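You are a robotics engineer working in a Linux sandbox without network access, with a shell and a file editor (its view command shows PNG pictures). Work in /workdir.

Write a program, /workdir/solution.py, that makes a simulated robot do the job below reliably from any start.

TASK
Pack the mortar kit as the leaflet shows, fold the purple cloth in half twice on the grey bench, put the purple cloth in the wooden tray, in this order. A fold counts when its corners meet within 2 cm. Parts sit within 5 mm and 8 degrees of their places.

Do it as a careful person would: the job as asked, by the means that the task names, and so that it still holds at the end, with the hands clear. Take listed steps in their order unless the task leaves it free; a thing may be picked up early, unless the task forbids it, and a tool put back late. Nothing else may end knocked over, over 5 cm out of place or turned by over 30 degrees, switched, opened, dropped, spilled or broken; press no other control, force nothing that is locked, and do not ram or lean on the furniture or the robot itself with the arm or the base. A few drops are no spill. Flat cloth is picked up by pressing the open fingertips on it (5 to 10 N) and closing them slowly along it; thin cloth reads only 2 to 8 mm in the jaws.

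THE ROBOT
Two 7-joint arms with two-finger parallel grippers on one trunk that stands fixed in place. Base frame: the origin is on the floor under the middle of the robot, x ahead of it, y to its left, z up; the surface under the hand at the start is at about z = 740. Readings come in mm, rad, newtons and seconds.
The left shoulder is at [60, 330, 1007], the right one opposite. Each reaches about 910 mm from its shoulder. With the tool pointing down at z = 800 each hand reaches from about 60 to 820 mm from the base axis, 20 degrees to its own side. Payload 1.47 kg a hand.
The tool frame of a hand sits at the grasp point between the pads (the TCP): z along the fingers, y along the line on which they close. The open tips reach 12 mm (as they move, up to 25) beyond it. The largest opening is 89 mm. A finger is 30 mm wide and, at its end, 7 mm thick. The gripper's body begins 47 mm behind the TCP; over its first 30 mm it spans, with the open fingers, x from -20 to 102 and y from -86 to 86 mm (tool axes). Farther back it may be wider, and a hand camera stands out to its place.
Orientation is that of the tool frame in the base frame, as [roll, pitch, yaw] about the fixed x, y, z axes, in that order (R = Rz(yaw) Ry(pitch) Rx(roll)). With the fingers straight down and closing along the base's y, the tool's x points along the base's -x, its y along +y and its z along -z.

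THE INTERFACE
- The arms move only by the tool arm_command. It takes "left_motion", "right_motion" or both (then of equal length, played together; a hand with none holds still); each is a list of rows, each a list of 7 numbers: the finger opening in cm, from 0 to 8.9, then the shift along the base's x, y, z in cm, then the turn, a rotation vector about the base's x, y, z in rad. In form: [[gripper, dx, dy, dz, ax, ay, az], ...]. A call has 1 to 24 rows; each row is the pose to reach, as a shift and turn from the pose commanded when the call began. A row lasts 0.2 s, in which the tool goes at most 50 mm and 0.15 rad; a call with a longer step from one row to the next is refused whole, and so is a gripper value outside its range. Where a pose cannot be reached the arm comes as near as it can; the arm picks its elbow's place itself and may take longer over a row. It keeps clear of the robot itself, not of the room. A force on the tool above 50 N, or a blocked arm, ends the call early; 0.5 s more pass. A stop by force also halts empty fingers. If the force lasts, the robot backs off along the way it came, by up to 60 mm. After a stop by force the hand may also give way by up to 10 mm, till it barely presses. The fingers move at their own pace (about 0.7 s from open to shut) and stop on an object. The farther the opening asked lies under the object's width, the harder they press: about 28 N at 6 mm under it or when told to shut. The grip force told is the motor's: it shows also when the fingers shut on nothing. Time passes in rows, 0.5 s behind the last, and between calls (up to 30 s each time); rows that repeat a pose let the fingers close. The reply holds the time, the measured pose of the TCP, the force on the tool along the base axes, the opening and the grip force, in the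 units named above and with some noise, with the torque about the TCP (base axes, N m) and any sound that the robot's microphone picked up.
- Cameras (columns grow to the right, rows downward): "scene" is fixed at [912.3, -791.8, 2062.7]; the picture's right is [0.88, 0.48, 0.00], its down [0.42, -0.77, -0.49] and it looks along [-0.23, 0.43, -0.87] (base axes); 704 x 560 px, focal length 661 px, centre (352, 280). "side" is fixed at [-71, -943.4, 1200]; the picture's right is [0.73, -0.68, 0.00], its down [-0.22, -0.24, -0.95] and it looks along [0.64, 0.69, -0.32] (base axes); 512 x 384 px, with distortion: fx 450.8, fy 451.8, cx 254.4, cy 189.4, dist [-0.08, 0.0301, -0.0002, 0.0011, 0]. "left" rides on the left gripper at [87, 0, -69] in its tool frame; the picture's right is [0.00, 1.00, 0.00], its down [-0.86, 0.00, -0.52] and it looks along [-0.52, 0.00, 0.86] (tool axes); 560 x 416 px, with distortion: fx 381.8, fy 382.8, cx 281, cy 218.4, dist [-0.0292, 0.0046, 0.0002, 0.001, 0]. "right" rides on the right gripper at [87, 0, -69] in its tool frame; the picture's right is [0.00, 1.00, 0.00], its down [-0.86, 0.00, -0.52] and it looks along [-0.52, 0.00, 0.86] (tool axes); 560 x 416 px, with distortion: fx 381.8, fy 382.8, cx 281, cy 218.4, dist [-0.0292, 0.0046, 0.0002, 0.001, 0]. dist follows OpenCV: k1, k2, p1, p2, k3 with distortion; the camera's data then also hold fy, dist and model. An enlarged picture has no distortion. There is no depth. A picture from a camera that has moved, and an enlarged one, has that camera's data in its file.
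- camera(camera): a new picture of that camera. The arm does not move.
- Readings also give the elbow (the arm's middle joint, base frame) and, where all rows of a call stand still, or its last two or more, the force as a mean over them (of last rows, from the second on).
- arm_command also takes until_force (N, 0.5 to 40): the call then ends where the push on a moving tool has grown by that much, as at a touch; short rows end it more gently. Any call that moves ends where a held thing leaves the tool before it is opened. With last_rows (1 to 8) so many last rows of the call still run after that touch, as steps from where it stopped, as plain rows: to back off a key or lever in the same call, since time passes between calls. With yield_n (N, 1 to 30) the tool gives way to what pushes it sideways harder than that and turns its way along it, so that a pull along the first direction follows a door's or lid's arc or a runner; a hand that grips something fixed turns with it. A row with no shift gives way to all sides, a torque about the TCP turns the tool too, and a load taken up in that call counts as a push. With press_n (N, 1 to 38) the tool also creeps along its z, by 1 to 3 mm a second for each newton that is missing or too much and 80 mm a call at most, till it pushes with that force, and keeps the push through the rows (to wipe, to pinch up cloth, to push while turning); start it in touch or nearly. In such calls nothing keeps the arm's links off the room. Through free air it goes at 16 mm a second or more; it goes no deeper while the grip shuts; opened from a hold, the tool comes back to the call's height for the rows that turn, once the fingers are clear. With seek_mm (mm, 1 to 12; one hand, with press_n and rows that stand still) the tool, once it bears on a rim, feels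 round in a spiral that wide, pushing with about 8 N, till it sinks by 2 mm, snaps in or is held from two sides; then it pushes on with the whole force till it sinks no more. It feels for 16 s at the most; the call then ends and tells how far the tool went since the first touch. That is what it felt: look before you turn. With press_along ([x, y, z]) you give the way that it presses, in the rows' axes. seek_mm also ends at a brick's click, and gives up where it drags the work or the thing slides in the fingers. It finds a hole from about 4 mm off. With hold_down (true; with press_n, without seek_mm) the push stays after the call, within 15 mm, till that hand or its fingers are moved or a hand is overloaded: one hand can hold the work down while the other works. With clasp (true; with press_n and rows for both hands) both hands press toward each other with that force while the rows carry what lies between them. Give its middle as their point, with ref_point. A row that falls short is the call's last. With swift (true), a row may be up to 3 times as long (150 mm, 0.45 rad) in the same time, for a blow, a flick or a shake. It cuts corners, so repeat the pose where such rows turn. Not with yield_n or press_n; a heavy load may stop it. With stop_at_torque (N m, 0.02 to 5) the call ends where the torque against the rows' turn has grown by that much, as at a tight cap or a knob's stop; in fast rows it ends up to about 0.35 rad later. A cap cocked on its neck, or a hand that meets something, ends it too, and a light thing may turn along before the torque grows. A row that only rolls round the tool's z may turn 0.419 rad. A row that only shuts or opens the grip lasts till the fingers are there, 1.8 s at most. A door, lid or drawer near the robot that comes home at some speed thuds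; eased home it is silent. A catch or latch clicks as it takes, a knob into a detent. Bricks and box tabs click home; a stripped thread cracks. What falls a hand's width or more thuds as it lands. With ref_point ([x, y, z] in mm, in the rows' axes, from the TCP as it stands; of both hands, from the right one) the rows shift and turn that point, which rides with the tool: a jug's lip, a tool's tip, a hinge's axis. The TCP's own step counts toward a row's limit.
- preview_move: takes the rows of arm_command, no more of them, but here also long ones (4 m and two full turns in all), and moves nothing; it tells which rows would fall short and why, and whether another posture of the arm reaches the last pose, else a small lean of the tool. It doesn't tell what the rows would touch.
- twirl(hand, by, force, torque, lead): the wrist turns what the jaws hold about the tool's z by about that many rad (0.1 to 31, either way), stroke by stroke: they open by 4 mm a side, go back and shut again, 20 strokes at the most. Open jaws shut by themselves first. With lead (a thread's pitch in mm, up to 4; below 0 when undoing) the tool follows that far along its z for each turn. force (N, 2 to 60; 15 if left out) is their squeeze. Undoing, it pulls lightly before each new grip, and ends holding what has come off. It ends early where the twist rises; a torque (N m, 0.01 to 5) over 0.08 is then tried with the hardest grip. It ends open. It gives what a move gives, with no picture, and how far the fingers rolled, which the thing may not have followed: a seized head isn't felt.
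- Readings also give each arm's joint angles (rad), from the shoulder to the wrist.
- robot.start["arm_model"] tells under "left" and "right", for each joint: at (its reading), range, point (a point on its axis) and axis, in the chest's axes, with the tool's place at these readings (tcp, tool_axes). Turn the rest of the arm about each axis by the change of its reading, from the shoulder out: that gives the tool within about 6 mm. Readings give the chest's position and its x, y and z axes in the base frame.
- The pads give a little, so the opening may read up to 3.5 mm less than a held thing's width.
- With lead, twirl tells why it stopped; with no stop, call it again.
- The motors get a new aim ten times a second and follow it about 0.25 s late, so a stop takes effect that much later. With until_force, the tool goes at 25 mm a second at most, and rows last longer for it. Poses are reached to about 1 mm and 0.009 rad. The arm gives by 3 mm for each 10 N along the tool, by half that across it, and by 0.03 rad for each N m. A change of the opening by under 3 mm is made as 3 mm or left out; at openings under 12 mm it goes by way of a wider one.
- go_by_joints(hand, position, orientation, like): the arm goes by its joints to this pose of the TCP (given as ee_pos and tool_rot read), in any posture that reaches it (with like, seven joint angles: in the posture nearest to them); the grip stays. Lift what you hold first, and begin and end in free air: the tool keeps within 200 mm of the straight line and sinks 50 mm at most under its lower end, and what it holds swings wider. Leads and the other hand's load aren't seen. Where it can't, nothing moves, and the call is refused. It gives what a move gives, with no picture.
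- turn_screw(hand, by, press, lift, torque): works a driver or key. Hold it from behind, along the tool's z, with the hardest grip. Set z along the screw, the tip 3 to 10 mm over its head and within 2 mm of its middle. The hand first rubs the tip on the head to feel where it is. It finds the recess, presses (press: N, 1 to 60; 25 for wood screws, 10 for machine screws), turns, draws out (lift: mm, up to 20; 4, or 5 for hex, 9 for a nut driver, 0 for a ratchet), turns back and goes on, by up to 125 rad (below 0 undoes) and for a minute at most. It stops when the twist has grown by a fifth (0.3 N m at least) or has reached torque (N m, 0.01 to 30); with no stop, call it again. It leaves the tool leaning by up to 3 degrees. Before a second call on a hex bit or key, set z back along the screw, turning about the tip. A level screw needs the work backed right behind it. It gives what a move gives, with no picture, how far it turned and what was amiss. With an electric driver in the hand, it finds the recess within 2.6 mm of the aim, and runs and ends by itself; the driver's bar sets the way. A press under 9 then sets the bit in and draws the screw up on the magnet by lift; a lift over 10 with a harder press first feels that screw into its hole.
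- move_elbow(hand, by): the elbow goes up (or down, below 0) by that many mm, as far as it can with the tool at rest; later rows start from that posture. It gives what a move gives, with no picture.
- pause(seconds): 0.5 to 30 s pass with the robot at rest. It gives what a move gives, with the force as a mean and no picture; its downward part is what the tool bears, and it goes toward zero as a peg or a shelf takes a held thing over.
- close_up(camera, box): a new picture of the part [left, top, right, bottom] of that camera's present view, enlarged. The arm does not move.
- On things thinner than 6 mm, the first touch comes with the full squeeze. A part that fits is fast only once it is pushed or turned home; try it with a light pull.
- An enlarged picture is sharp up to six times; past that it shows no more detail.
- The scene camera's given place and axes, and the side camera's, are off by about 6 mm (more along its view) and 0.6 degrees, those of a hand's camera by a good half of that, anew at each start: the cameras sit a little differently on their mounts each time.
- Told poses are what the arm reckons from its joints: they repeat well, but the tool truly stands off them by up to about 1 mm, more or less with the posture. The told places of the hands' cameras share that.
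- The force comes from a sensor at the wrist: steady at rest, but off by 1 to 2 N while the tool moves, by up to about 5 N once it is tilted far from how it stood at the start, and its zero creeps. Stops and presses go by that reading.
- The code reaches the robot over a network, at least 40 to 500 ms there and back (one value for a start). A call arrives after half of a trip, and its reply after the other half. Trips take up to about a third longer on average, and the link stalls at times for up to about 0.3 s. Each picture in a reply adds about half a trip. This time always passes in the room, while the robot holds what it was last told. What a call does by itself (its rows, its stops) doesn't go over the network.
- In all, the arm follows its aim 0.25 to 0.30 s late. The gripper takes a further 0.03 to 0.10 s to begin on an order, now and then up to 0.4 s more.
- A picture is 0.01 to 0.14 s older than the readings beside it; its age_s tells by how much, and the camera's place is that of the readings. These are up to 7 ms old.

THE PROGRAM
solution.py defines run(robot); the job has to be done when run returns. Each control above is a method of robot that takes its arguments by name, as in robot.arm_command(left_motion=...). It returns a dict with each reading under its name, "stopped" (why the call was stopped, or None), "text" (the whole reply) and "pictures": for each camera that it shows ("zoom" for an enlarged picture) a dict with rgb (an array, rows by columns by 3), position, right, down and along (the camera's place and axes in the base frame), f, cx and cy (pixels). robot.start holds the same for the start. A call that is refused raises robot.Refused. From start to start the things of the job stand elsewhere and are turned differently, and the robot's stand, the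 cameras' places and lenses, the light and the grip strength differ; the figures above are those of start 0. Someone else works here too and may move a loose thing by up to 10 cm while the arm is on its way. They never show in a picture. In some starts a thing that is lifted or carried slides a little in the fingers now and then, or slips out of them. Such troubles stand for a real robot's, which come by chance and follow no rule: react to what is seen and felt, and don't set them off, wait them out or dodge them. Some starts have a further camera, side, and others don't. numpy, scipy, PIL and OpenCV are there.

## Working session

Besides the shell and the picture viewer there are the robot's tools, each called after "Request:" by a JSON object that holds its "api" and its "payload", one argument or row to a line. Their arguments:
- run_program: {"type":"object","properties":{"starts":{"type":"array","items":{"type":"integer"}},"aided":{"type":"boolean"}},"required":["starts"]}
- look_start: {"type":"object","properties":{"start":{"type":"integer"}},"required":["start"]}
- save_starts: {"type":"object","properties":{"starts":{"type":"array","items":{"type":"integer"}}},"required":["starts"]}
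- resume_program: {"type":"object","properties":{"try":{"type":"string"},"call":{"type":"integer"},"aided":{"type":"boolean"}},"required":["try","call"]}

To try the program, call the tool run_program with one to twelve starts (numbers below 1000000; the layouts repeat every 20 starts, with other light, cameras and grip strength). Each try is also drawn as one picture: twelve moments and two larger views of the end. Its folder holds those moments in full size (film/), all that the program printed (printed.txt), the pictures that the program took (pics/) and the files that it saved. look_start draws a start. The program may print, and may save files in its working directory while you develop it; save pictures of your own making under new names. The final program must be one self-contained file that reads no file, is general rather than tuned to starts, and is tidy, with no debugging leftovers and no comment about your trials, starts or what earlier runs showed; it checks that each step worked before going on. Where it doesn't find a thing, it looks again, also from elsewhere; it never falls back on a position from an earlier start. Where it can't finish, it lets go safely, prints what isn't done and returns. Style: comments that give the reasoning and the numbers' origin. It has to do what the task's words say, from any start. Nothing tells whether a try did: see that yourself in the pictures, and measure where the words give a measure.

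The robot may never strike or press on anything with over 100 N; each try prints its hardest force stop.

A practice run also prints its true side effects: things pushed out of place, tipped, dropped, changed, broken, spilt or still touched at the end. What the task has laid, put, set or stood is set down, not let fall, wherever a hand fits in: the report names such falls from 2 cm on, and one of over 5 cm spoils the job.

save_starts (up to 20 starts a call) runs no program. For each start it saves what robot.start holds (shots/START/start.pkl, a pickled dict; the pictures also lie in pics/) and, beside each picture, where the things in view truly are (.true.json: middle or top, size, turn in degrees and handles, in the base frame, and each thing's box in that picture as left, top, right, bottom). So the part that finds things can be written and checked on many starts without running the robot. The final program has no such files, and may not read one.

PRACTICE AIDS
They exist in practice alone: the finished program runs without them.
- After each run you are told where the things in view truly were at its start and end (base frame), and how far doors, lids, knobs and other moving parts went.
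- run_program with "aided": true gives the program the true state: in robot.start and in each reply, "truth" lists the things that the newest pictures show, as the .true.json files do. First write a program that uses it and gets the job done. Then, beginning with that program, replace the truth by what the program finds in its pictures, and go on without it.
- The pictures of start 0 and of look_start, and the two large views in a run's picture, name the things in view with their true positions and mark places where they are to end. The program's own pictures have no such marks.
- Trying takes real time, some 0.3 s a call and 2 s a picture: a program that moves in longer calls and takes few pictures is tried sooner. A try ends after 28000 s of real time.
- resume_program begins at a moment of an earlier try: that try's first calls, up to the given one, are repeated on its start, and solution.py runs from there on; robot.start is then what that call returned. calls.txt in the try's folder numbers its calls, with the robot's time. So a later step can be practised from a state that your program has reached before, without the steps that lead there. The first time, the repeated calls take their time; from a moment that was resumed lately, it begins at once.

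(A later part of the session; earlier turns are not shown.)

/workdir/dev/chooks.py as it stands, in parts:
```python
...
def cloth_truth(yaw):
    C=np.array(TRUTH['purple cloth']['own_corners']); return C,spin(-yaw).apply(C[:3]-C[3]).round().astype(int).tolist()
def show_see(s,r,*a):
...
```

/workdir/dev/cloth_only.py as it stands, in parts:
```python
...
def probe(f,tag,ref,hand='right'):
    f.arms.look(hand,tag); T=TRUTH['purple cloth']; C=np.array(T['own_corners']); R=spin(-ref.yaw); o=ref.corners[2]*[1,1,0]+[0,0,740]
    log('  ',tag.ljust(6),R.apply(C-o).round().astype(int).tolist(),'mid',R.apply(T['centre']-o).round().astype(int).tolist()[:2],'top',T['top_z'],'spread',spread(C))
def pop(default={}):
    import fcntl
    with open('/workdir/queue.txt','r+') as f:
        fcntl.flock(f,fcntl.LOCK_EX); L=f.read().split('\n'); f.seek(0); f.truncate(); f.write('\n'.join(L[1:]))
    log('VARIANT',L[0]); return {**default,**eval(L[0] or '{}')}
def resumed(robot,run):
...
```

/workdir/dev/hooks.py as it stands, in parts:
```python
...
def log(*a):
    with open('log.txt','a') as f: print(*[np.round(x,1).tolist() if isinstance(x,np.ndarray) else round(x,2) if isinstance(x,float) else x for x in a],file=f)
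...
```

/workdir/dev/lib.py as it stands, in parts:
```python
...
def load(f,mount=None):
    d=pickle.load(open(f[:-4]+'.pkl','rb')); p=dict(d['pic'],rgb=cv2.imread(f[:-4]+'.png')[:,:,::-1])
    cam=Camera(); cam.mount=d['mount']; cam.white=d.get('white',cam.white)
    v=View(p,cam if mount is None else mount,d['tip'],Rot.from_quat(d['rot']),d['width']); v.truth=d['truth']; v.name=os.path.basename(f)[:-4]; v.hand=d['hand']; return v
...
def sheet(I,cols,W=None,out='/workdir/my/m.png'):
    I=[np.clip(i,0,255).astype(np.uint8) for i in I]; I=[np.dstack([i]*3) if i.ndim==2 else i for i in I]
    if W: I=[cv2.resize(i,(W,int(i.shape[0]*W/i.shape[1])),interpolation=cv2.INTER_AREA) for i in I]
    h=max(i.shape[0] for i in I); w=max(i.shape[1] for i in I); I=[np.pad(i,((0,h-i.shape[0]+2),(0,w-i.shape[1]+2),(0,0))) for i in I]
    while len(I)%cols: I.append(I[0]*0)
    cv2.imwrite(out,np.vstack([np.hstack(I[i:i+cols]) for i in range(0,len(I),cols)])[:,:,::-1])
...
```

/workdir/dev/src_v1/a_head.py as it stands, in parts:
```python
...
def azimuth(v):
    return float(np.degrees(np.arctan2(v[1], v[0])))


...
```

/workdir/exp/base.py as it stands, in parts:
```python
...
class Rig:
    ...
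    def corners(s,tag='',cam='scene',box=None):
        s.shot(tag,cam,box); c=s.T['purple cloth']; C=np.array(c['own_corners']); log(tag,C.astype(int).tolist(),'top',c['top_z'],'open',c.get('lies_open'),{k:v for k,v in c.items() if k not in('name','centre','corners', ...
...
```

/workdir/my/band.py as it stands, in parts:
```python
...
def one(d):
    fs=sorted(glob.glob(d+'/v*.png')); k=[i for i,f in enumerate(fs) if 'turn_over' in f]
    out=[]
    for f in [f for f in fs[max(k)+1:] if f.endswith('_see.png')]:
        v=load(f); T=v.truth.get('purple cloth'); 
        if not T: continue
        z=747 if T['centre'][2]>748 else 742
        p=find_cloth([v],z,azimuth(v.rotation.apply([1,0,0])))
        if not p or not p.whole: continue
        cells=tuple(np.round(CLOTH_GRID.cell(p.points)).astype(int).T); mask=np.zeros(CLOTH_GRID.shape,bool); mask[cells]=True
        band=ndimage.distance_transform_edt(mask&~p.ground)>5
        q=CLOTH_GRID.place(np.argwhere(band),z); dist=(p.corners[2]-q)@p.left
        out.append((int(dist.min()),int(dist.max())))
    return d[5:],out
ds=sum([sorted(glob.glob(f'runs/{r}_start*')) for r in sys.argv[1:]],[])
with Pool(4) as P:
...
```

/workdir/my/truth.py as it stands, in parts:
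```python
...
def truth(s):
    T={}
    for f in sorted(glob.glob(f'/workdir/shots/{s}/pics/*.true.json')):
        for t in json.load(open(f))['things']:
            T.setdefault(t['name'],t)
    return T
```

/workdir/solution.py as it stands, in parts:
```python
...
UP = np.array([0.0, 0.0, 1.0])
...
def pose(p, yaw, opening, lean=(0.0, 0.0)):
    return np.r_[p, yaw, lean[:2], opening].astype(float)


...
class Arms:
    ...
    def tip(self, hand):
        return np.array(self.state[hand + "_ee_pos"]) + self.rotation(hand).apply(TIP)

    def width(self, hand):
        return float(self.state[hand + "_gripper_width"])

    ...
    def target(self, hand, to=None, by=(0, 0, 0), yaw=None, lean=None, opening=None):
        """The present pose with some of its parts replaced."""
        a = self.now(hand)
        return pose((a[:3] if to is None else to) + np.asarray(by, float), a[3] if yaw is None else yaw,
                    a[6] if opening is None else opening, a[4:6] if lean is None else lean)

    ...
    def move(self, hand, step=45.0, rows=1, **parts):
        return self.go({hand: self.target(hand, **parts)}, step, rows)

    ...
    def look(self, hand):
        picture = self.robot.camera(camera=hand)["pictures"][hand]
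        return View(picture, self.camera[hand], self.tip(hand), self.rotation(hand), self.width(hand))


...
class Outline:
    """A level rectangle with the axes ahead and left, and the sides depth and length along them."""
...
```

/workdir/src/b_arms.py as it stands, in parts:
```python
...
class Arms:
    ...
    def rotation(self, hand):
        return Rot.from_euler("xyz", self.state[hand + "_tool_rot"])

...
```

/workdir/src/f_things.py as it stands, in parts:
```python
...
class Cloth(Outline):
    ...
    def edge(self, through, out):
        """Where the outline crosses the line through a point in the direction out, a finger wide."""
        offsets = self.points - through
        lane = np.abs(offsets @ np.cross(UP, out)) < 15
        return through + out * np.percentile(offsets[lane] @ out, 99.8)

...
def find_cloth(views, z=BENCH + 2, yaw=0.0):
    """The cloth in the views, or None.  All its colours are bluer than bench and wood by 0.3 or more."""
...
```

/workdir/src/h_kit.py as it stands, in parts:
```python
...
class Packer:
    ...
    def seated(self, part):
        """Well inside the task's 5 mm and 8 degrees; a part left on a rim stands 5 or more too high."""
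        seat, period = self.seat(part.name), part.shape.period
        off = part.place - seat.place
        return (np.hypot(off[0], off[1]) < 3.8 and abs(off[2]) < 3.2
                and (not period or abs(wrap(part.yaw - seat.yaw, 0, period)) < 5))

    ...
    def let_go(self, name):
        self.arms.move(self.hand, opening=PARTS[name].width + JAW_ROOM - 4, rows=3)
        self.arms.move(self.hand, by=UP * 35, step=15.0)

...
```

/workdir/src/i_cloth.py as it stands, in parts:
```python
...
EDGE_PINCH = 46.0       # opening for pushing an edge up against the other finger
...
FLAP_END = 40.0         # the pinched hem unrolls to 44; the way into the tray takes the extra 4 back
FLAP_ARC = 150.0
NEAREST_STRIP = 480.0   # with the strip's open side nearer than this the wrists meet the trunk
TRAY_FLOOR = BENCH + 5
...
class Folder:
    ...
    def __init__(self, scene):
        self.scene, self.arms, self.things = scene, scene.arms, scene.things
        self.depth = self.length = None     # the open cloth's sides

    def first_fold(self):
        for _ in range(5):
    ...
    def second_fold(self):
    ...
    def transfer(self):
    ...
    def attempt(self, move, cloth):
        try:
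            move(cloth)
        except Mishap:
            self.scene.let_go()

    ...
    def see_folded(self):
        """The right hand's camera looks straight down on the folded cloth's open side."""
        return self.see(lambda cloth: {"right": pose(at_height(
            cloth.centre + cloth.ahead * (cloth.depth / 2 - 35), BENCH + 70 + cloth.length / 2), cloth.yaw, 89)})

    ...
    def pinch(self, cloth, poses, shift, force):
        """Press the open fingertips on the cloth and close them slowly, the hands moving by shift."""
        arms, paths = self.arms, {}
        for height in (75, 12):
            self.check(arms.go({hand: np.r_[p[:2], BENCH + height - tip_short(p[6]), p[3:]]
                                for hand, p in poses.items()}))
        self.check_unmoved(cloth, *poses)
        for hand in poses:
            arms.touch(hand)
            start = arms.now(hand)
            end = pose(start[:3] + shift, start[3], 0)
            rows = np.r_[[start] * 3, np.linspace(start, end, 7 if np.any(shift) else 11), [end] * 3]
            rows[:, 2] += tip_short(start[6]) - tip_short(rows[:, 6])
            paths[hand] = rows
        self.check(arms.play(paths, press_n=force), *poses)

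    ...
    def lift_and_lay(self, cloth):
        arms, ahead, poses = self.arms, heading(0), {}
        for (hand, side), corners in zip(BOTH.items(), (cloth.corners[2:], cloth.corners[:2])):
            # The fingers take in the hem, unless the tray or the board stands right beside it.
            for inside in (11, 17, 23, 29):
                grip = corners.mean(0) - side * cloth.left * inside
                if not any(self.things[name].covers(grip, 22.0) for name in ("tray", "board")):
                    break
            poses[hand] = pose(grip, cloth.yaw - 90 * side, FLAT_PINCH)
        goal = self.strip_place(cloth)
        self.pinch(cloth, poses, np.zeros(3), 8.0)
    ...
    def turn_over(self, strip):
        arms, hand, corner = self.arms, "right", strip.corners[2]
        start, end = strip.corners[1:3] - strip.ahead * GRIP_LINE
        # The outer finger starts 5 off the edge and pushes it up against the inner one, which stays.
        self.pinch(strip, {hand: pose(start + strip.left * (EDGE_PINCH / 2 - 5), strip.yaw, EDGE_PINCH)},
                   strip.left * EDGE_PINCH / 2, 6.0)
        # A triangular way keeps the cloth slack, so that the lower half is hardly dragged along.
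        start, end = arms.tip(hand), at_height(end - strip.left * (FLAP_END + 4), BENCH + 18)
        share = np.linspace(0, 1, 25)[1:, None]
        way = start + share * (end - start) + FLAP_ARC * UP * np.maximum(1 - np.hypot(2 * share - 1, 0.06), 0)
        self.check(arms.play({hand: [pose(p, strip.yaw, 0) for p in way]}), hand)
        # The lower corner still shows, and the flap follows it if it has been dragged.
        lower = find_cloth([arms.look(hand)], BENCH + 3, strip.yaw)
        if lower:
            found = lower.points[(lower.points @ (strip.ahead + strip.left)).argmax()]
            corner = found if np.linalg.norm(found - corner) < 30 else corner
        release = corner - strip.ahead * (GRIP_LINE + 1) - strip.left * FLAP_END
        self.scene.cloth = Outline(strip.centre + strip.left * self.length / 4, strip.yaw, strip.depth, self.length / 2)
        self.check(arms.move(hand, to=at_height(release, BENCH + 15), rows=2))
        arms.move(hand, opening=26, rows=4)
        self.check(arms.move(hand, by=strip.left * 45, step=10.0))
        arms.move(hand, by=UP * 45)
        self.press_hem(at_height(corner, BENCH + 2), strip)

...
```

```bash
cd /workdir && cat dev/hooks.py | head -70; cat runs/065_start107/log.txt 2>/dev/null | cut -c1-220 | tail -30; cat runs/065_start107/calls.txt | tail -50 | cut -c1-150
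```

```text
# ---- development hooks (never in the final program)
import pickle,time
def log(*a):
    with open('log.txt','a') as f: print(*[np.round(x,1).tolist() if isinstance(x,np.ndarray) else round(x,2) if isinstance(x,float) else x for x in a],file=f)
SHOTS=[0]; TRUTH={}
def look_saved(self,hand,tag=''):
    r=self.robot.camera(camera=hand); p=r['pictures'][hand]; T={t['name']:t for t in r.get('truth',[])}; TRUTH.update(T)
    import inspect; tag=tag or inspect.stack()[1].function
    name=f'v{SHOTS[0]:03d}_{tag}'; SHOTS[0]+=1
    cv2.imwrite(name+'.png',np.asarray(p['rgb'])[:,:,::-1])
    pickle.dump(dict(pic={k:v for k,v in p.items() if k!='rgb'},hand=hand,mount=self.camera[hand].mount,white=self.camera[hand].white,tip=self.tip(hand),rot=self.rotation(hand).as_quat(),width=self.width(hand),truth=T,t=self.state['t']),open(name+'.pkl','wb'))
    v=View(p,self.camera[hand],self.tip(hand),self.rotation(hand),self.width(hand)); v.name=name; return v
Arms.look=look_saved
_play=Arms.play
def play_logged(self,paths,**o):
    why=_play(self,paths,**o)
    if why and 'as much as was asked' not in why: log('STOP',self.state['t'],why[:100],*[(h,self.tip(h).round().tolist(),np.round(paths[h][-1][:4]).tolist(),np.round(self.state[h+'_joint angles'],1).tolist()) for h in paths])
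    return why
Arms.play=play_logged
NAMES=dict(mortar='brass mortar',sieve='cup sieve',cover='knobbed cover',pestle='brass pestle',brush='small brush',scoop='powder scoop',board='kit board',tray='wooden tray')
def err(t):
    T=TRUTH.get(NAMES[t.name])
    if not T: return t.name,t.place,t.yaw,t.score
    return t.name,'err',t.place-at_height(T['centre'],T['foot_top_z'][0]),float(wrap(t.yaw-T['yaw'],0,t.shape.period if t.name!='tray' else 90)) if t.shape.period else 0,'z',T['foot_top_z'][0],'tilt',T['tilt'],'score',t.score
def traced(cls,name,show=lambda self,r,*a:()):
    f=getattr(cls,name)
    def g(self,*a,**k):
        r=f(self,*a,**k); log(round(self.arms.state['t']),name,*show(self,r,*a)); return r
    setattr(cls,name,g)
traced(Scene,'find',lambda s,r,n,*a:err(s.things[n]) if r else (n,'NOT FOUND'))
traced(Packer,'measure_board',lambda s,r:(*err(s.things['board']),s.arms.camera['left'].mount[:3]))
traced(Packer,'pick',lambda s,r,p:(p.name,r,s.arms.now('left')[3],s.arms.width('left')))
traced(Packer,'in_hand',lambda s,r,p,o,tw,v:('slide',spin(-s.arms.now('left')[3]).apply(r[0]-v.tip)-o,*err(Thing(p.name,r[0],azimuth(r[1].apply([1,0,0]))))) if r else ('NONE',*err(p)))
traced(Packer,'move_board',lambda s,r,b:err(b))
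traced(Packer,'seated',lambda s,r,p:(r,p.place-s.seat(p.name).place) if p.place[2]>741 else ())
_go=Arms.go
def go_logged(self,goals,*a,**k):
    r=_go(self,goals,*a,**k)
    if k.get('until_force'): log('   touch',*[self.tip(h) for h in goals],bool(r))
    return r
Arms.go=go_logged
VARIANT dict(FLAP_ARC=164.)
STOP 58.5 stopped in row 9 (left hand): the force on the tool passed its limit at 50 N (the readings are from  ('left', [588.0, 210.0, 781.0], [587.0, 208.0, 776.0, -90.0], [0.2, 0.4, 0.0, 2.0, -0.0, 0.7, -1.3])
82 see seen [561.5, -123.0] yaw -4.29 size 282 361 sq 0.98 err [[0, 1], [0, 1], [-2, -2], [1, -1]]
82 strip_place [480.0, -123.0] from [561.5, -123.0] front 278.78
   has_moved False 1.0
   has_moved False 1.0
   touch [574.5, 46.0, 738.9] True
   touch [548.6, -292.5, 739.5] True
97 pinch [2.4, 2.4]
125 see seen [414.0, -119.0] yaw -0.16 size 139 365 sq 0.96 gaps [1, 6, 1] [3, 5, 2] err [[-2, -2], [0, 2]]
132 see seen [412.8, -119.5] yaw -0.08 size 142 367 sq 0.94 gaps [1, 6, 1] [3, 5, 2] err [[-2, -2], [0, 2]]
   has_moved False 2.0
   touch [419.1, -289.3, 741.1] True
141 pinch [2.4]
168 see seen [410.5, -19.0] yaw -2.23 size 143 180 sq 0.91 SPREAD 168 [[-93, -135, 4], [-4, -14, 14], [3, 3, 2]] err [26.5, 39.6] nose -145.61
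   has_moved False 5.39
   touch [422.2, -35.9, 745.3] True
   touch [417.1, -119.4, 756.0] True
SLOW 182 17.0 8 {'right': [0.25, 0.3, -0.05, 2.5, 1.52, 0.89, -1.12]} [[0.25, 0.31, -0.05, 2.49, 1.53, 0.89, -1.13]]
204 nip 2.0 [0.2, 0.3, -0.1, 2.5, 1.5, 0.9, -1.1]
219 see seen [476.5, -493.2] yaw 34.95 size 140 176 sq 0.91 SPREAD 170 [[-92, -141, 4], [-9, -11, 21], [1, 2, 8]] err [25.3, 39.7] nose -139.3
64 124.7 s camera
65 124.9 s camera
66 127.6 s go_by_joints
67 130.4 s go_by_joints
68 131.6 s arm_command
69 131.7 s camera
70 133.8 s arm_command
71 134.8 s arm_command
72 134.9 s camera
73 137.5 s arm_command
74 140.7 s arm_command
75 146.1 s arm_command
76 146.2 s camera
77 147.5 s arm_command
78 148.9 s arm_command
79 150.5 s arm_command
80 151.5 s arm_command
81 153.9 s arm_command
82 155.3 s arm_command
83 156.1 s arm_command
84 158.5 s arm_command
85 159.9 s arm_command
86 160.9 s arm_command
87 163.3 s arm_command
88 164.7 s arm_command
89 165.6 s arm_command
90 166.8 s arm_command
91 168.0 s arm_command
92 168.1 s camera
93 170.3 s arm_command
94 170.4 s camera
95 174.4 s arm_command
96 175.8 s arm_command
97 178.4 s arm_command
98 180.1 s arm_command
99 181.7 s arm_command
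100 198.7 s arm_command
101 200.5 s arm_command
102 202.1 s arm_command
103 203.8 s go_by_joints
104 207.2 s arm_command
105 210.8 s arm_command
106 212.2 s arm_command
107 213.7 s arm_command
108 215.2 s arm_command
109 216.2 s arm_command
110 217.8 s arm_command
111 217.8 s camera
112 219.2 s arm_command
113 219.3 s camera
```

```bash
cd /workdir && cat dev/lib.py | head -40; ls runs | sed 's/_start.*//' | sort | uniq -c | tr '\n' ' '; ls runs/065_start107 | head -60 | tr '\n' ' '
```

```text
import glob,pickle,os,sys
for f in sorted(glob.glob('/workdir/src/*.py')): exec(compile(open(f).read(),f,'exec'))
def load(f,mount=None):
    d=pickle.load(open(f[:-4]+'.pkl','rb')); p=dict(d['pic'],rgb=cv2.imread(f[:-4]+'.png')[:,:,::-1])
    cam=Camera(); cam.mount=d['mount']; cam.white=d.get('white',cam.white)
    v=View(p,cam if mount is None else mount,d['tip'],Rot.from_quat(d['rot']),d['width']); v.truth=d['truth']; v.name=os.path.basename(f)[:-4]; v.hand=d['hand']; return v
def views(run,tag='',mount=None): return [load(f,mount) for f in sorted(glob.glob(f'/workdir/runs/{run}/v*_{tag or "*"}.png'))]
def sheet(I,cols,W=None,out='/workdir/my/m.png'):
    I=[np.clip(i,0,255).astype(np.uint8) for i in I]; I=[np.dstack([i]*3) if i.ndim==2 else i for i in I]
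    if W: I=[cv2.resize(i,(W,int(i.shape[0]*W/i.shape[1])),interpolation=cv2.INTER_AREA) for i in I]
    h=max(i.shape[0] for i in I); w=max(i.shape[1] for i in I); I=[np.pad(i,((0,h-i.shape[0]+2),(0,w-i.shape[1]+2),(0,0))) for i in I]
    while len(I)%cols: I.append(I[0]*0)
    cv2.imwrite(out,np.vstack([np.hstack(I[i:i+cols]) for i in range(0,len(I),cols)])[:,:,::-1])
np.set_printoptions(precision=2,suppress=True,linewidth=150)
NAMES=dict(mortar='brass mortar',sieve='cup sieve',cover='knobbed cover',pestle='brass pestle',brush='small brush',scoop='powder scoop',board='kit board',tray='wooden tray')
def overlay(v,shape,place,turn,S=3,R=None,gain=1.2):
    pts,_=shape.outline(v,place,turn); px=v.project(place+turn.apply(pts)); c=(px.max(0)+px.min(0))/2; R=R or (px.max(0)-px.min(0)).max()/2+15; S=200/R
    M=np.array([[S,0,200-S*c[0]],[0,S,200-S*c[1]]]); im=np.clip(cv2.warpAffine(v.rgb,M,(400,400),flags=cv2.INTER_CUBIC)*gain,0,255).astype(np.uint8)
    for p in px: cv2.circle(im,tuple(np.round((M@[*p,1])*4).astype(int)),4,(255,0,0),-1,cv2.LINE_AA,2)
    return im

def cams(run):
    f=f'/tmp/cam_{run}.pkl'
    if not os.path.exists(f):
        C={}
        for h in 'lr': c=Camera(); calibrate(c,views(run,'s'+h)); C[h]=(c.mount,c.white)
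        pickle.dump(C,open(f,'wb'))
    o={}
    for h,(m,w) in pickle.load(open(f,'rb')).items(): o[h]=Camera(); o[h].mount=m; o[h].white=w
    return o
      1 002       1 003       1 004       1 005       4 006       4 007       4 008       4 009       1 010       8 011       1 012       6 013       6 014       6 015       1 016       6 017       8 018      12 019       1 020       1 021       1 022       1 023       1 024       1 025       1 026       1 027      12 028       1 029       1 030      10 031       2 032      10 033       4 034       8 035       1 036      12 037       1 038       1 039       1 040       1 041       1 042       1 043       1 044       1 045      12 046      12 047      12 048       1 049       1 050       1 051       1 052       1 053       1 054       1 055       1 056       1 057       1 058       1 059       1 060       1 061       1 062       1 063       1 064      12 065 calls.txt film film.png log.txt pics printed.txt solution.py v000_survey.pkl v000_survey.png v001_survey.pkl v001_survey.png v002_survey.pkl v002_survey.png v003_survey.pkl v003_survey.png v004_survey.pkl v004_survey.png v005_survey.pkl v005_survey.png v006_survey.pkl v006_survey.png v007_survey.pkl v007_survey.png v008_survey.pkl v008_survey.png v009_survey.pkl v009_survey.png v010_see.pkl v010_see.png v011_see.pkl v011_see.png v012_<genexpr>.pkl v012_<genexpr>.png v013_<genexpr>.pkl v013_<genexpr>.png v014_see.pkl v014_see.png v015_see.pkl v015_see.png v016_see.pkl v016_see.png v017_<genexpr>.pkl v017_<genexpr>.png v018_turn_over.pkl v018_turn_over.png v019_see.pkl v019_see.png v020_<genexpr>.pkl v020_<genexpr>.png v021_see.pkl v021_see.png v022_see.pkl v022_see.png 
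```

```bash
cd /workdir && cat > my/edge2.py <<'E'
exec(open('dev/lib.py').read())
from multiprocessing import Pool
import re
def one(d):
    fs=sorted(glob.glob(d+'/v*.png')); k=[i for i,f in enumerate(fs) if 'turn_over' in f][0]
    v=load(fs[k-2]); s=find_cloth([v],742,azimuth(v.rotation.apply([1,0,0])))
    start=s.corners[1]-s.ahead*64; e=s.edge(start,-s.left)
    C=np.array(v.truth['purple cloth']['own_corners'])
    w=[l for l in open(d+'/log.txt') if ' pinch [' in l][1].split('pinch')[1].strip()
    return d[5:],'edge out',round(float((start-e)@s.left),1),'corners in',np.round((C[:2]-start)@s.left,1),'w',w
ds=sum([sorted(glob.glob(f'runs/{r}_start*')) for r in sys.argv[1:]],[])
with Pool(4) as P:
    for x in P.map(one,ds): print(*x)
E
python3 my/edge2.py 046 047 065; python3 - <<'E'
exec(open('/workdir/dev/lib.py').read())
sheet([cv2.imread(f'/workdir/runs/065_start107/{n}.png')[:,:,::-1] for n in ('v016_see','v017_<genexpr>','v018_turn_over','v019_see')],2)
E
```

```text
046_start52 edge out -10.9 corners in [-2.  3.] w [7.5]
046_start53 edge out -9.2 corners in [-4.  1.] w [6.0]
046_start54 edge out -10.8 corners in [-3.  3.] w [6.8]
046_start55 edge out -10.8 corners in [-1.  5.] w [6.4]
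046_start56 edge out -9.2 corners in [-3.  2.] w [7.2]
046_start57 edge out -9.1 corners in [-3.  2.] w [5.9]
046_start58 edge out -9.3 corners in [-3.  3.] w [8.1]
046_start59 edge out -9.1 corners in [-3.  2.] w [7.1]
046_start60 edge out -10.2 corners in [-3.  3.] w [8.2]
046_start61 edge out -10.2 corners in [-2.  4.] w [7.2]
046_start64 edge out -11.2 corners in [-2.  3.] w [7.2]
046_start68 edge out -10.2 corners in [-3.  2.] w [7.1]
047_start33 edge out -9.1 corners in [-4.  2.] w [8.1]
047_start34 edge out -10.1 corners in [-2.  3.] w [7.1]
047_start38 edge out -10.2 corners in [-1.  4.] w [8.1]
047_start41 edge out -10.6 corners in [-2.  3.] w [5.6]
047_start44 edge out -9.2 corners in [-2.  3.] w [8.0]
047_start48 edge out -10.2 corners in [-2.  4.] w [7.6]
047_start49 edge out -10.4 corners in [-3.  2.] w [7.3]
047_start53 edge out -10.2 corners in [-2.  2.] w [6.8]
047_start55 edge out -11.8 corners in [-1.  5.] w [6.1]
047_start57 edge out -10.2 corners in [-2.  3.] w [6.2]
047_start59 edge out -10.1 corners in [-4.  2.] w [7.6]
047_start61 edge out -8.2 corners in [-3.  2.] w [6.0]
065_start103 edge out -10.1 corners in [-4.  1.] w [6.0]
065_start107 edge out -11.3 corners in [-1.  5.] w [2.4]
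065_start34 edge out -10.7 corners in [-2.  4.] w [6.5]
065_start41 edge out -10.6 corners in [-2.  4.] w [8.0]
065_start44 edge out -10.5 corners in [-1.  4.] w [8.0]
065_start53 edge out -10.4 corners in [-2.  3.] w [7.5]
065_start54 edge out -10.5 corners in [-2.  3.] w [6.0]
065_start56 edge out -10.4 corners in [-2.  4.] w [7.2]
065_start57 edge out -10.2 corners in [-2.  3.] w [8.2]
065_start59 edge out -10.1 corners in [-4.  2.] w [7.1]
065_start61 edge out -10.5 corners in [-1.  5.] w [6.0]
065_start64 edge out -10.9 corners in [-2.  3.] w [8.0]
```

View /workdir/my/m.png

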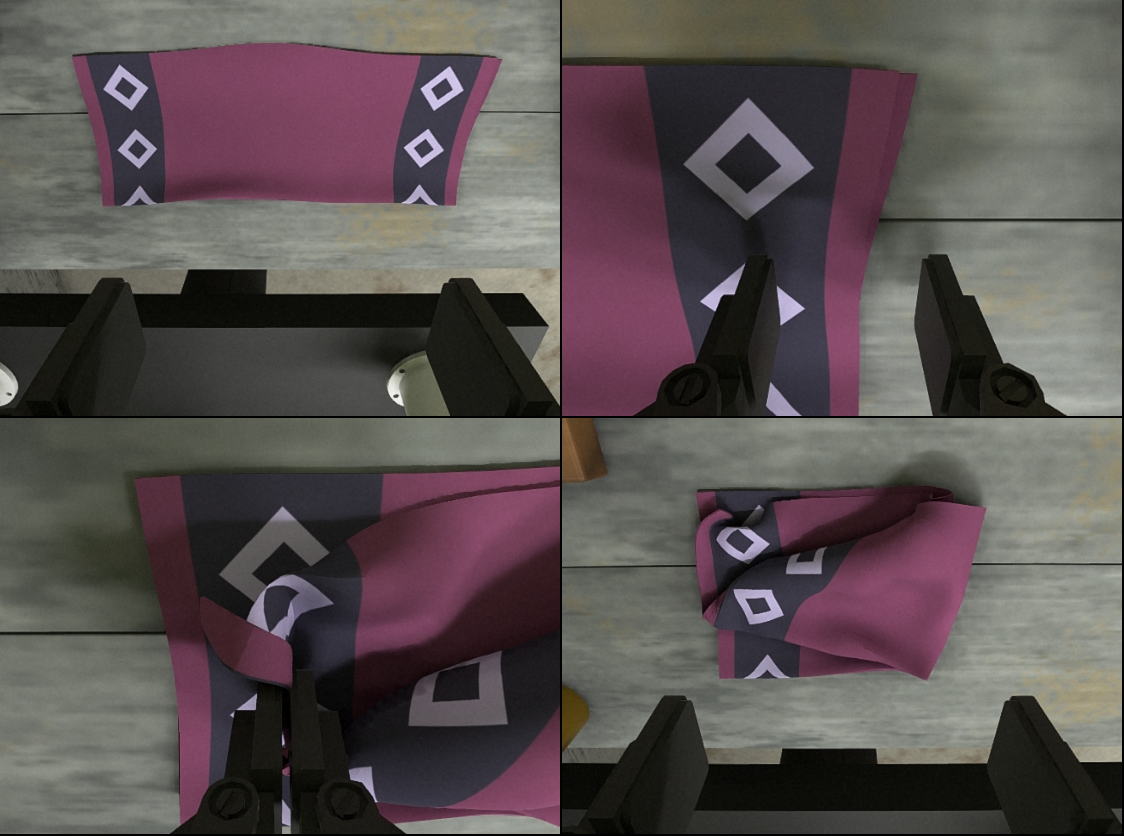

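```bash
cd /workdir && cp -r src dev/src_v2 && python3 - <<'E'
import re
p='src/i_cloth.py'; s=open(p).read()
s=s.replace("FLAP_ARC = 150.0\n","FLAP_ARC = 160.0        # a little under the flap's length, so that it lifts without pulling\n")
s=s.replace("""                   strip.left * EDGE_PINCH / 2, 6.0)
""","""                   strip.left * EDGE_PINCH / 2, 6.0)
        if arms.width(hand) < 4.2:
            # One layer reads under 3 and two read over 5.  Stroke the hem out again and start anew.
            arms.move(hand, by=UP * 5, opening=26, rows=4)
            arms.move(hand, by=-strip.left * 48, step=10.0)
            raise Mishap
""")
open(p,'w').write(s)
p='src/h_kit.py'; s=open(p).read()
s=s.replace("np.hypot(off[0], off[1]) < 3.8","np.hypot(off[0], off[1]) < 4.2")
open(p,'w').write(s)
E
cat > dev/h6.py <<'E'
def run(robot):
    f=resumed(robot,'065_start107'); arms=f.arms; hand='right'
    strip=Outline(np.array([412.8,-119.5,742]),-0.08,142,367)
    log('w',arms.width(hand),arms.tip(hand))
    arms.move(hand, by=UP * 5, opening=26, rows=4); arms.look(hand,'open')
    arms.move(hand, by=-strip.left * 48, step=10.0); arms.look(hand,'swept')
    f.scene.let_go(); f.second_fold(); f.transfer()
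E
cat src/*.py dev/hooks.py dev/chooks.py dev/cloth_only.py dev/h6.py > solution.py
```

```text
(no output)
```

Request:
{"api": "resume_program", "payload": {
  "try": "065_start107",
  "call": 74,
  "aided": true
}}

```text
start 107: the program ran to its end; ended at 295 s after 94 calls; force stops 1, the hardest at 50 N; side effects: none; picture: runs/066_start107/film.png
truly, at the start (base frame, mm): brass mortar middle [309.0, 228.0, 762.0], turned 92.0 degrees; cup sieve middle [442.0, 260.0, 754.0], turned 84.0 degrees; knobbed cover middle [431.0, 102.0, 754.0], turned -87.0 degrees; brass pestle middle [436.0, 386.0, 751.0], turned 132.0 degrees; small brush middle [330.0, 129.0, 747.0], turned 37.0 degrees; powder scoop middle [330.0, -78.0, 748.0], turned 135.0 degrees; purple cloth middle [565.0, -119.0, 741.0], its own corners [[407.0, -295.0, 741.0], [689.0, -313.0, 741.0], [717.0, 50.0, 741.0], [434.0, 67.0, 741.0]], 100% lying open; grey bench top [620.0, -100.0, 740.0], turned -90.0 degrees; wipe tray top [501.0, -491.0, 745.0], turned -64.0 degrees; kit board middle [587.0, 228.0, 754.0], turned -90.0 degrees
truly, at the end (base frame, mm): brass mortar middle [309.0, 228.0, 762.0], turned 92.0 degrees; cup sieve middle [442.0, 260.0, 754.0], turned 84.0 degrees; knobbed cover middle [584.0, 214.0, 781.0], turned -119.0 degrees; brass pestle middle [436.0, 386.0, 751.0], turned 132.0 degrees; small brush middle [477.0, 268.0, 775.0], turned -91.0 degrees; powder scoop middle [527.0, 209.0, 776.0], turned 90.0 degrees; purple cloth middle [513.0, -477.0, 750.0], its own corners [[576.0, -379.0, 749.0], [556.0, -373.0, 753.0], [550.0, -378.0, 748.0], [548.0, -383.0, 746.0]], 28% lying open; grey bench top [620.0, -100.0, 740.0], turned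 -90.0 degrees; wipe tray top [502.0, -492.0, 745.0], turned -64.0 degrees; wooden tray middle [502.0, -492.0, 755.0], turned -64.0 degrees; kit board middle [587.0, 228.0, 754.0], turned -90.0 degrees
```

```bash
cd /workdir && cut -c1-200 runs/066_start107/log.txt; cat runs/066_start107/printed.txt; ls runs/066_start107/*.png | tr '\n' ' '; python3 - <<'E'
exec(open('/workdir/dev/lib.py').read())
fs=sorted(glob.glob('/workdir/runs/066_start107/v*.png'))
sheet([cv2.imread(f)[:,:,::-1] for f in fs[:12]],4,W=360)
E
```

```text
w 2.4 [419.5, -266.8, 741.7]
146 let_go
151 see seen [415.0, -151.0] yaw -0.78 size 140 366 sq 0.95 gaps [-4, 4, 2] [4, 4, 2] err [[1, -2], [2, 1]]
   has_moved False 4.0
   touch [416.4, -320.4, 740.9] True
160 pinch [2.4]
165 let_go
168 see seen [415.0, -183.2] yaw -0.16 size 141 367 sq 0.95 gaps [-6, 3, 2] [4, 3, 2] err [[2, -2], [1, 2]]
   has_moved False 5.0
   touch [419.6, -352.9, 741.0] True
177 pinch [2.4]
182 let_go
186 see seen [414.2, -208.0] yaw 0.89 size 139 353 sq 0.93 gaps [-7, -5, -3] [4, 3, 2] err [[2, -2], [1, 2]]
   has_moved False 3.61
   touch [419.1, -359.6, 740.8] True
196 pinch [7.7]
224 see seen [410.2, -118.5] yaw 1.73 size 146 182 sq 0.93 SPREAD 18 [[2, 10, 10], [0, 16, 9], [4, 2, 2]] err [-3.1, 12.1] nose -178.27
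   hem_ends 18 exposure 4.0
226 even_up True
229 find tray err [0.2, -1.0, 0.0] 0.42 z 740.0 tilt 0 score 0.62
234 see seen [410.5, -119.0] yaw 1.89 size 145 182 sq 0.93 SPREAD 18 [[2, 10, 10], [1, 16, 9], [4, 2, 2]] err [-3.1, 11.1] nose -179.07
   has_moved False 6.0
   touch [421.3, -137.7, 744.4] True
   touch [422.9, -220.2, 756.4] True
SLOW 248 12.2 8 {'right': [0.07, 0.33, -0.19, 2.45, 1.21, 1.06, -1.16]} [[0.07, 0.34, -0.19, 2.44, 1.21, 1.06, -1.17]]
266 nip 7.9 [0.1, 0.3, -0.2, 2.4, 1.2, 1.1, -1.2]
280 see seen [505.8, -484.5] yaw 15.19 size 147 181 sq 0.89 SPREAD 34 [[31, -13, 3], [10, 8, 9], [4, 4, 2]] err [-2.6, 9.5] nose -176.07
   hem_ends 18 exposure 17.5
   hem_ends 50 exposure 12.5
   touch [514.6, -417.2, 749.8] True
293 see seen [510.0, -482.0] yaw 12.75 size 157 172 sq 0.9 SPREAD 28 [[28, -2, 3], [10, 8, 7], [3, 4, 2]] err [15.9, -4.4] nose -180.9
   hem_ends 18 exposure 8.5
295 even_up True
runs/066_start107/film.png runs/066_start107/v000_open.png runs/066_start107/v001_swept.png runs/066_start107/v002_see.png runs/066_start107/v003_see.png runs/066_start107/v004_<genexpr>.png runs/066_start107/v005_see.png runs/066_start107/v006_see.png runs/066_start107/v007_<genexpr>.png runs/066_start107/v008_see.png runs/066_start107/v009_see.png runs/066_start107/v010_<genexpr>.png runs/066_start107/v011_turn_over.png runs/066_start107/v012_see.png runs/066_start107/v013_even_up.png runs/066_start107/v014_see_tray.png runs/066_start107/v015_see.png runs/066_start107/v016_<genexpr>.png runs/066_start107/v017_see.png runs/066_start107/v018_even_up.png runs/066_start107/v019_see.png runs/066_start107/v020_even_up.png 
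```

View /workdir/my/m.png

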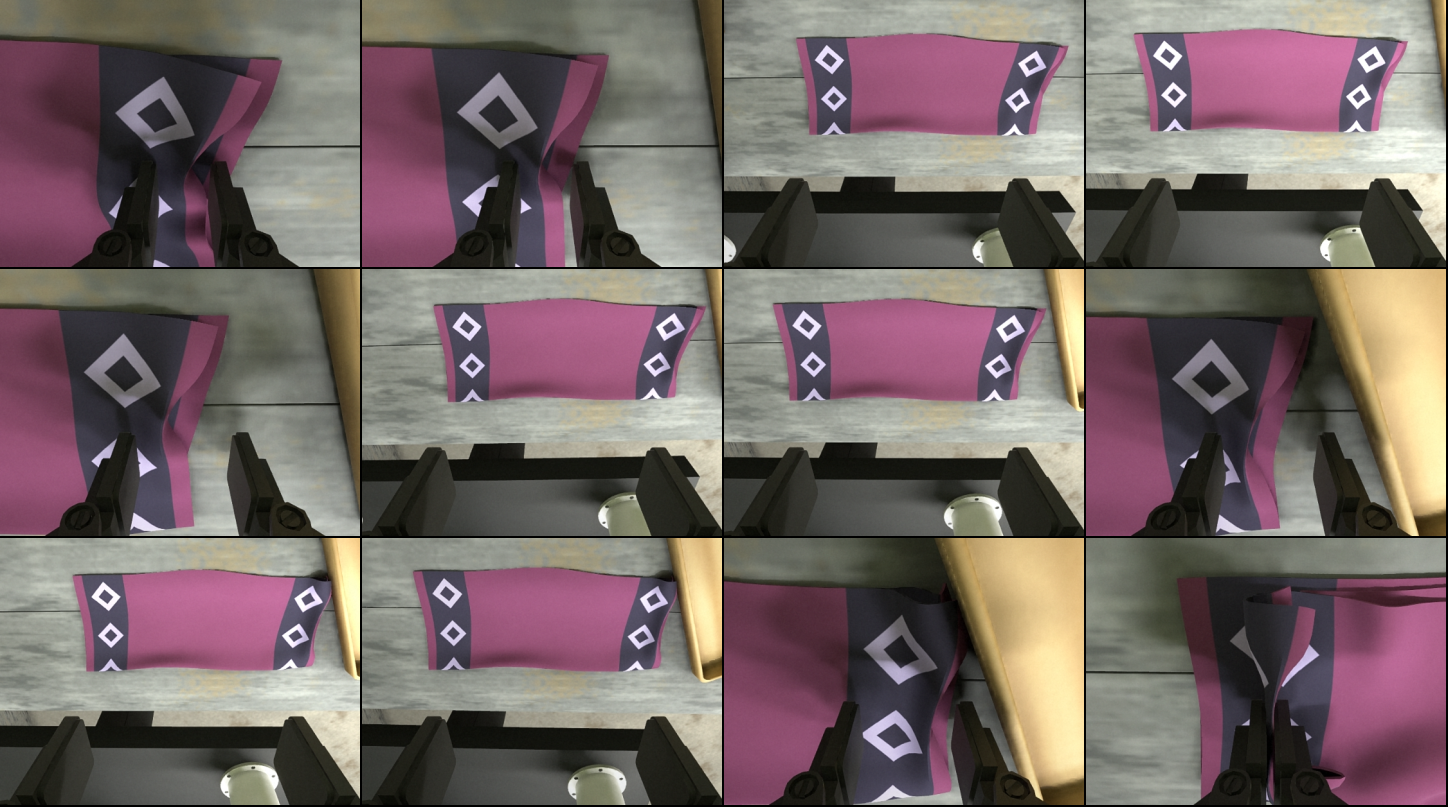

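```bash
cd /workdir && grep -h -B1 " pinch \[[0-9.]*\]" runs/04[67]_*/log.txt runs/065_*/log.txt | grep -v '^--' | paste - - | awk '{print $4,$NF}' | tr -d '[]' | sort -n | tr '\n' ';'; python3 - <<'E'
p='src/i_cloth.py'; s=open(p).read()
s=s.replace("end = pose(start[:3] + shift, start[3], 0)","end = arms.target(hand, by=shift, opening=0)")
open(p,'w').write(s)
E
cat > dev/h6.py <<'E'
def run(robot):
    V=pop(dict(lean=0,F=6.,out=5,W=46.))
    f=resumed(robot,'065_start107'); arms=f.arms; hand='right'; f.check_unmoved=lambda *a:None
    strip=f.see_folded(); start=strip.corners[1]-strip.ahead*64; W=V['W']
    f.pinch(strip,{hand:pose(start+strip.left*(W/2-V['out']),strip.yaw,W,strip.left*V['lean'])},strip.left*W/2,V['F'])
    log('tip',arms.tip(hand)); arms.move(hand,by=strip.left*40+UP*60); probe(f,'lifted',strip)
E
cat src/*.py dev/hooks.py dev/chooks.py dev/cloth_only.py dev/h6.py > solution.py
cat > queue.txt <<'E'
dict(lean=0)
dict(lean=2)
dict(lean=4)
dict(F=10.)
E
```

```text
739.9 5.9;740.1 5.6;740.1 8.0;740.3 6.0;740.3 6.2;740.4 7.5;740.4 8.1;740.5 7.6;740.5 8.2;740.5 8.2;740.6 6.0;740.6 6.8;740.6 6.8;740.6 7.1;740.6 7.1;740.6 7.2;740.6 7.3;740.7 7.2;740.7 7.6;740.8 6.0;740.8 6.0;740.8 6.1;740.8 6.4;740.8 7.2;740.8 7.5;740.8 8.1;740.8 8.1;740.9 6.0;740.9 7.1;740.9 8.0;740.9 8.0;741.1 2.4;741.3 6.5;741.4 7.1;742.1 7.2;742.3 8.0;
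```

Request:
{"api": "resume_program", "payload": {
  "try": "065_start107",
  "call": 68,
  "aided": true
}}

```text
start 107: the program ran to its end; ended at 142 s after 8 calls; force stops 1, the hardest at 50 N; side effects: wipe cloth is still touched; picture: runs/067_start107/film.png
truly, at the start (base frame, mm): brass mortar middle [309.0, 228.0, 762.0], turned 92.0 degrees; cup sieve middle [442.0, 260.0, 754.0], turned 84.0 degrees; knobbed cover middle [431.0, 102.0, 754.0], turned -87.0 degrees; brass pestle middle [436.0, 386.0, 751.0], turned 132.0 degrees; small brush middle [330.0, 129.0, 747.0], turned 37.0 degrees; powder scoop middle [330.0, -78.0, 748.0], turned 135.0 degrees; purple cloth middle [565.0, -119.0, 741.0], its own corners [[407.0, -295.0, 741.0], [689.0, -313.0, 741.0], [717.0, 50.0, 741.0], [434.0, 67.0, 741.0]], 100% lying open; grey bench top [620.0, -100.0, 740.0], turned -90.0 degrees; wipe tray top [501.0, -491.0, 745.0], turned -64.0 degrees; kit board middle [587.0, 228.0, 754.0], turned -90.0 degrees
truly, at the end (base frame, mm): brass mortar middle [309.0, 228.0, 762.0], turned 92.0 degrees; cup sieve middle [442.0, 260.0, 754.0], turned 84.0 degrees; knobbed cover middle [584.0, 214.0, 781.0], turned -119.0 degrees; brass pestle middle [436.0, 386.0, 751.0], turned 132.0 degrees; small brush middle [477.0, 268.0, 775.0], turned -91.0 degrees; powder scoop middle [527.0, 209.0, 776.0], turned 90.0 degrees; purple cloth middle [418.0, -114.0, 752.0], its own corners [[436.0, -279.0, 741.0], [468.0, -253.0, 793.0], [486.0, 56.0, 743.0], [484.0, 51.0, 741.0]], 46% lying open; grey bench top [620.0, -100.0, 740.0], turned -90.0 degrees; wipe tray top [501.0, -491.0, 745.0], turned -64.0 degrees; wooden tray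 middle [501.0, -491.0, 755.0], turned -64.0 degrees; kit board middle [587.0, 228.0, 754.0], turned -90.0 degrees
```

Request:
{"api": "resume_program", "payload": {
  "try": "065_start107",
  "call": 68,
  "aided": true
}}

```text
start 107: the program ran to its end; ended at 142 s after 8 calls; force stops 0; side effects: wipe cloth is still touched; picture: runs/068_start107/film.png
truly, at the start (base frame, mm): brass mortar middle [309.0, 228.0, 762.0], turned 92.0 degrees; cup sieve middle [442.0, 260.0, 754.0], turned 84.0 degrees; knobbed cover middle [431.0, 102.0, 754.0], turned -87.0 degrees; brass pestle middle [436.0, 386.0, 751.0], turned 132.0 degrees; small brush middle [330.0, 129.0, 747.0], turned 37.0 degrees; powder scoop middle [330.0, -78.0, 748.0], turned 135.0 degrees; purple cloth middle [565.0, -119.0, 741.0], its own corners [[407.0, -295.0, 741.0], [689.0, -313.0, 741.0], [717.0, 50.0, 741.0], [434.0, 67.0, 741.0]], 100% lying open; grey bench top [620.0, -100.0, 740.0], turned -90.0 degrees; wipe tray top [501.0, -491.0, 745.0], turned -64.0 degrees; kit board middle [587.0, 228.0, 754.0], turned -90.0 degrees
truly, at the end (base frame, mm): brass mortar middle [309.0, 228.0, 762.0], turned 92.0 degrees; cup sieve middle [442.0, 260.0, 754.0], turned 84.0 degrees; knobbed cover middle [584.0, 214.0, 781.0], turned -119.0 degrees; brass pestle middle [436.0, 386.0, 751.0], turned 132.0 degrees; small brush middle [477.0, 268.0, 775.0], turned -91.0 degrees; powder scoop middle [527.0, 209.0, 776.0], turned 90.0 degrees; purple cloth middle [419.0, -113.0, 753.0], its own corners [[472.0, -239.0, 812.0], [469.0, -245.0, 822.0], [487.0, 56.0, 743.0], [484.0, 51.0, 741.0]], 44% lying open; grey bench top [620.0, -100.0, 740.0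], turned -90.0 degrees; wipe tray top [501.0, -491.0, 745.0], turned -64.0 degrees; wooden tray middle [501.0, -491.0, 755.0], turned -64.0 degrees; kit board middle [587.0, 228.0, 754.0], turned -90.0 degrees
```

Request:
{"api": "resume_program", "payload": {
  "try": "065_start107",
  "call": 68,
  "aided": true
}}

```text
start 107: the program ran to its end; ended at 142 s after 8 calls; force stops 0; side effects: wipe cloth is still touched; picture: runs/069_start107/film.png
truly, at the start (base frame, mm): brass mortar middle [309.0, 228.0, 762.0], turned 92.0 degrees; cup sieve middle [442.0, 260.0, 754.0], turned 84.0 degrees; knobbed cover middle [431.0, 102.0, 754.0], turned -87.0 degrees; brass pestle middle [436.0, 386.0, 751.0], turned 132.0 degrees; small brush middle [330.0, 129.0, 747.0], turned 37.0 degrees; powder scoop middle [330.0, -78.0, 748.0], turned 135.0 degrees; purple cloth middle [565.0, -119.0, 741.0], its own corners [[407.0, -295.0, 741.0], [689.0, -313.0, 741.0], [717.0, 50.0, 741.0], [434.0, 67.0, 741.0]], 100% lying open; grey bench top [620.0, -100.0, 740.0], turned -90.0 degrees; wipe tray top [501.0, -491.0, 745.0], turned -64.0 degrees; kit board middle [587.0, 228.0, 754.0], turned -90.0 degrees
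truly, at the end (base frame, mm): brass mortar middle [309.0, 228.0, 762.0], turned 92.0 degrees; cup sieve middle [442.0, 260.0, 754.0], turned 84.0 degrees; knobbed cover middle [584.0, 214.0, 781.0], turned -119.0 degrees; brass pestle middle [436.0, 386.0, 751.0], turned 132.0 degrees; small brush middle [477.0, 268.0, 775.0], turned -91.0 degrees; powder scoop middle [527.0, 209.0, 776.0], turned 90.0 degrees; purple cloth middle [418.0, -111.0, 751.0], its own corners [[465.0, -253.0, 813.0], [463.0, -213.0, 830.0], [487.0, 60.0, 743.0], [484.0, 55.0, 741.0]], 45% lying open; grey bench top [620.0, -100.0, 740.0], turned -90.0 degrees; wipe tray top [501.0, -491.0, 745.0], turned -64.0 degrees; wooden tray middle [501.0, -491.0, 755.0], turned -64.0 degrees; kit board middle [587.0, 228.0, 754.0], turned -90.0 degrees
```

Request:
{"api": "resume_program", "payload": {
  "try": "065_start107",
  "call": 68,
  "aided": true
}}

```text
start 107: the program ran to its end; ended at 142 s after 8 calls; force stops 0; side effects: wipe cloth is still touched; picture: runs/070_start107/film.png
truly, at the start (base frame, mm): brass mortar middle [309.0, 228.0, 762.0], turned 92.0 degrees; cup sieve middle [442.0, 260.0, 754.0], turned 84.0 degrees; knobbed cover middle [431.0, 102.0, 754.0], turned -87.0 degrees; brass pestle middle [436.0, 386.0, 751.0], turned 132.0 degrees; small brush middle [330.0, 129.0, 747.0], turned 37.0 degrees; powder scoop middle [330.0, -78.0, 748.0], turned 135.0 degrees; purple cloth middle [565.0, -119.0, 741.0], its own corners [[407.0, -295.0, 741.0], [689.0, -313.0, 741.0], [717.0, 50.0, 741.0], [434.0, 67.0, 741.0]], 100% lying open; grey bench top [620.0, -100.0, 740.0], turned -90.0 degrees; wipe tray top [501.0, -491.0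, 745.0], turned -64.0 degrees; kit board middle [587.0, 228.0, 754.0], turned -90.0 degrees
truly, at the end (base frame, mm): brass mortar middle [309.0, 228.0, 762.0], turned 92.0 degrees; cup sieve middle [442.0, 260.0, 754.0], turned 84.0 degrees; knobbed cover middle [584.0, 214.0, 781.0], turned -119.0 degrees; brass pestle middle [436.0, 386.0, 751.0], turned 132.0 degrees; small brush middle [477.0, 268.0, 775.0], turned -91.0 degrees; powder scoop middle [527.0, 209.0, 776.0], turned 90.0 degrees; purple cloth middle [419.0, -114.0, 753.0], its own corners [[478.0, -245.0, 792.0], [477.0, -249.0, 800.0], [486.0, 55.0, 743.0], [484.0, 51.0, 741.0]], 43% lying open; grey bench top [620.0, -100.0, 740.0], turned -90.0 degrees; wipe tray top [501.0, -491.0, 745.0], turned -64.0 degrees; wooden tray middle [501.0, -491.0, 755.0], turned -64.0 degrees; kit board middle [587.0, 228.0, 754.0], turned -90.0 degrees
```

```bash
cd /workdir; for r in 067 068 069 070; do grep -v ' see ' runs/${r}_start107/log.txt | cut -c1-150; done
```

```text
VARIANT dict(lean=0)
   touch [420.1, -288.8, 741.2] True
141 pinch [2.9]
tip [420.8, -266.0, 742.2]
   lifted [[-50, -340, 1], [-18, -315, 54], [1, -5, 3], [-1, -10, 1]] mid [-67, -175] top 817.0 spread 339
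VARIANT dict(lean=2)
   touch [419.9, -288.6, 740.3] True
141 pinch [6.4]
tip [421.0, -266.3, 742.1]
   lifted [[-13, -300, 72], [-16, -306, 83], [2, -5, 3], [-1, -10, 1]] mid [-65, -174] top 827.0 spread 312
VARIANT dict(lean=4)
   touch [420.2, -288.8, 740.9] True
141 pinch [2.0]
tip [421.3, -265.7, 742.4]
   lifted [[-20, -314, 73], [-22, -274, 90], [2, -1, 3], [-1, -6, 1]] mid [-67, -172] top 830.0 spread 321
VARIANT dict(F=10.)
   touch [420.0, -288.2, 741.2] True
141 pinch [8.4]
tip [422.0, -266.8, 742.3]
   lifted [[-6, -305, 52], [-8, -309, 59], [1, -6, 3], [-1, -10, 1]] mid [-66, -174] top 822.0 spread 308
```

```bash
cd /workdir && python3 - <<'E'
p='src/i_cloth.py'; s=open(p).read()
old=s[s.index("        # The outer finger starts 5 off the edge"):s.index("        # A triangular way keeps")]
new='''        # The outer finger starts just off the edge and pushes it up against the inner one, which stays.
        self.pinch(strip, {hand: pose(start + strip.left * (EDGE_PINCH / 2 - 5), strip.yaw, EDGE_PINCH)},
                   strip.left * EDGE_PINCH / 2, self.edge_press)
        if arms.width(hand) < 4.2:
            # One layer reads under 3 and two read over 5.  The outer finger has to get lower down.
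            self.edge_press += 4.0
            arms.move(hand, by=UP * 4, opening=20, rows=4)
            raise Mishap
'''
s=s.replace(old,new)
s=s.replace("""        self.depth = self.length = None     # the open cloth's sides
""","""        self.depth = self.length = None     # the open cloth's sides
        self.edge_press = 10.0              # N; the top of the task's range, as it must reach two layers
""")
open(p,'w').write(s)
E
cat > dev/h7.py <<'E'
def run(robot):
    f=resumed(robot,'065_start107'); f.edge_press=6.
    f.attempt(f.turn_over,f.see_folded()); f.edge_press=14.
    f.second_fold(); f.transfer()
E
cat src/*.py dev/hooks.py dev/chooks.py dev/cloth_only.py dev/h7.py > solution.py
```

```text
(no output)
```

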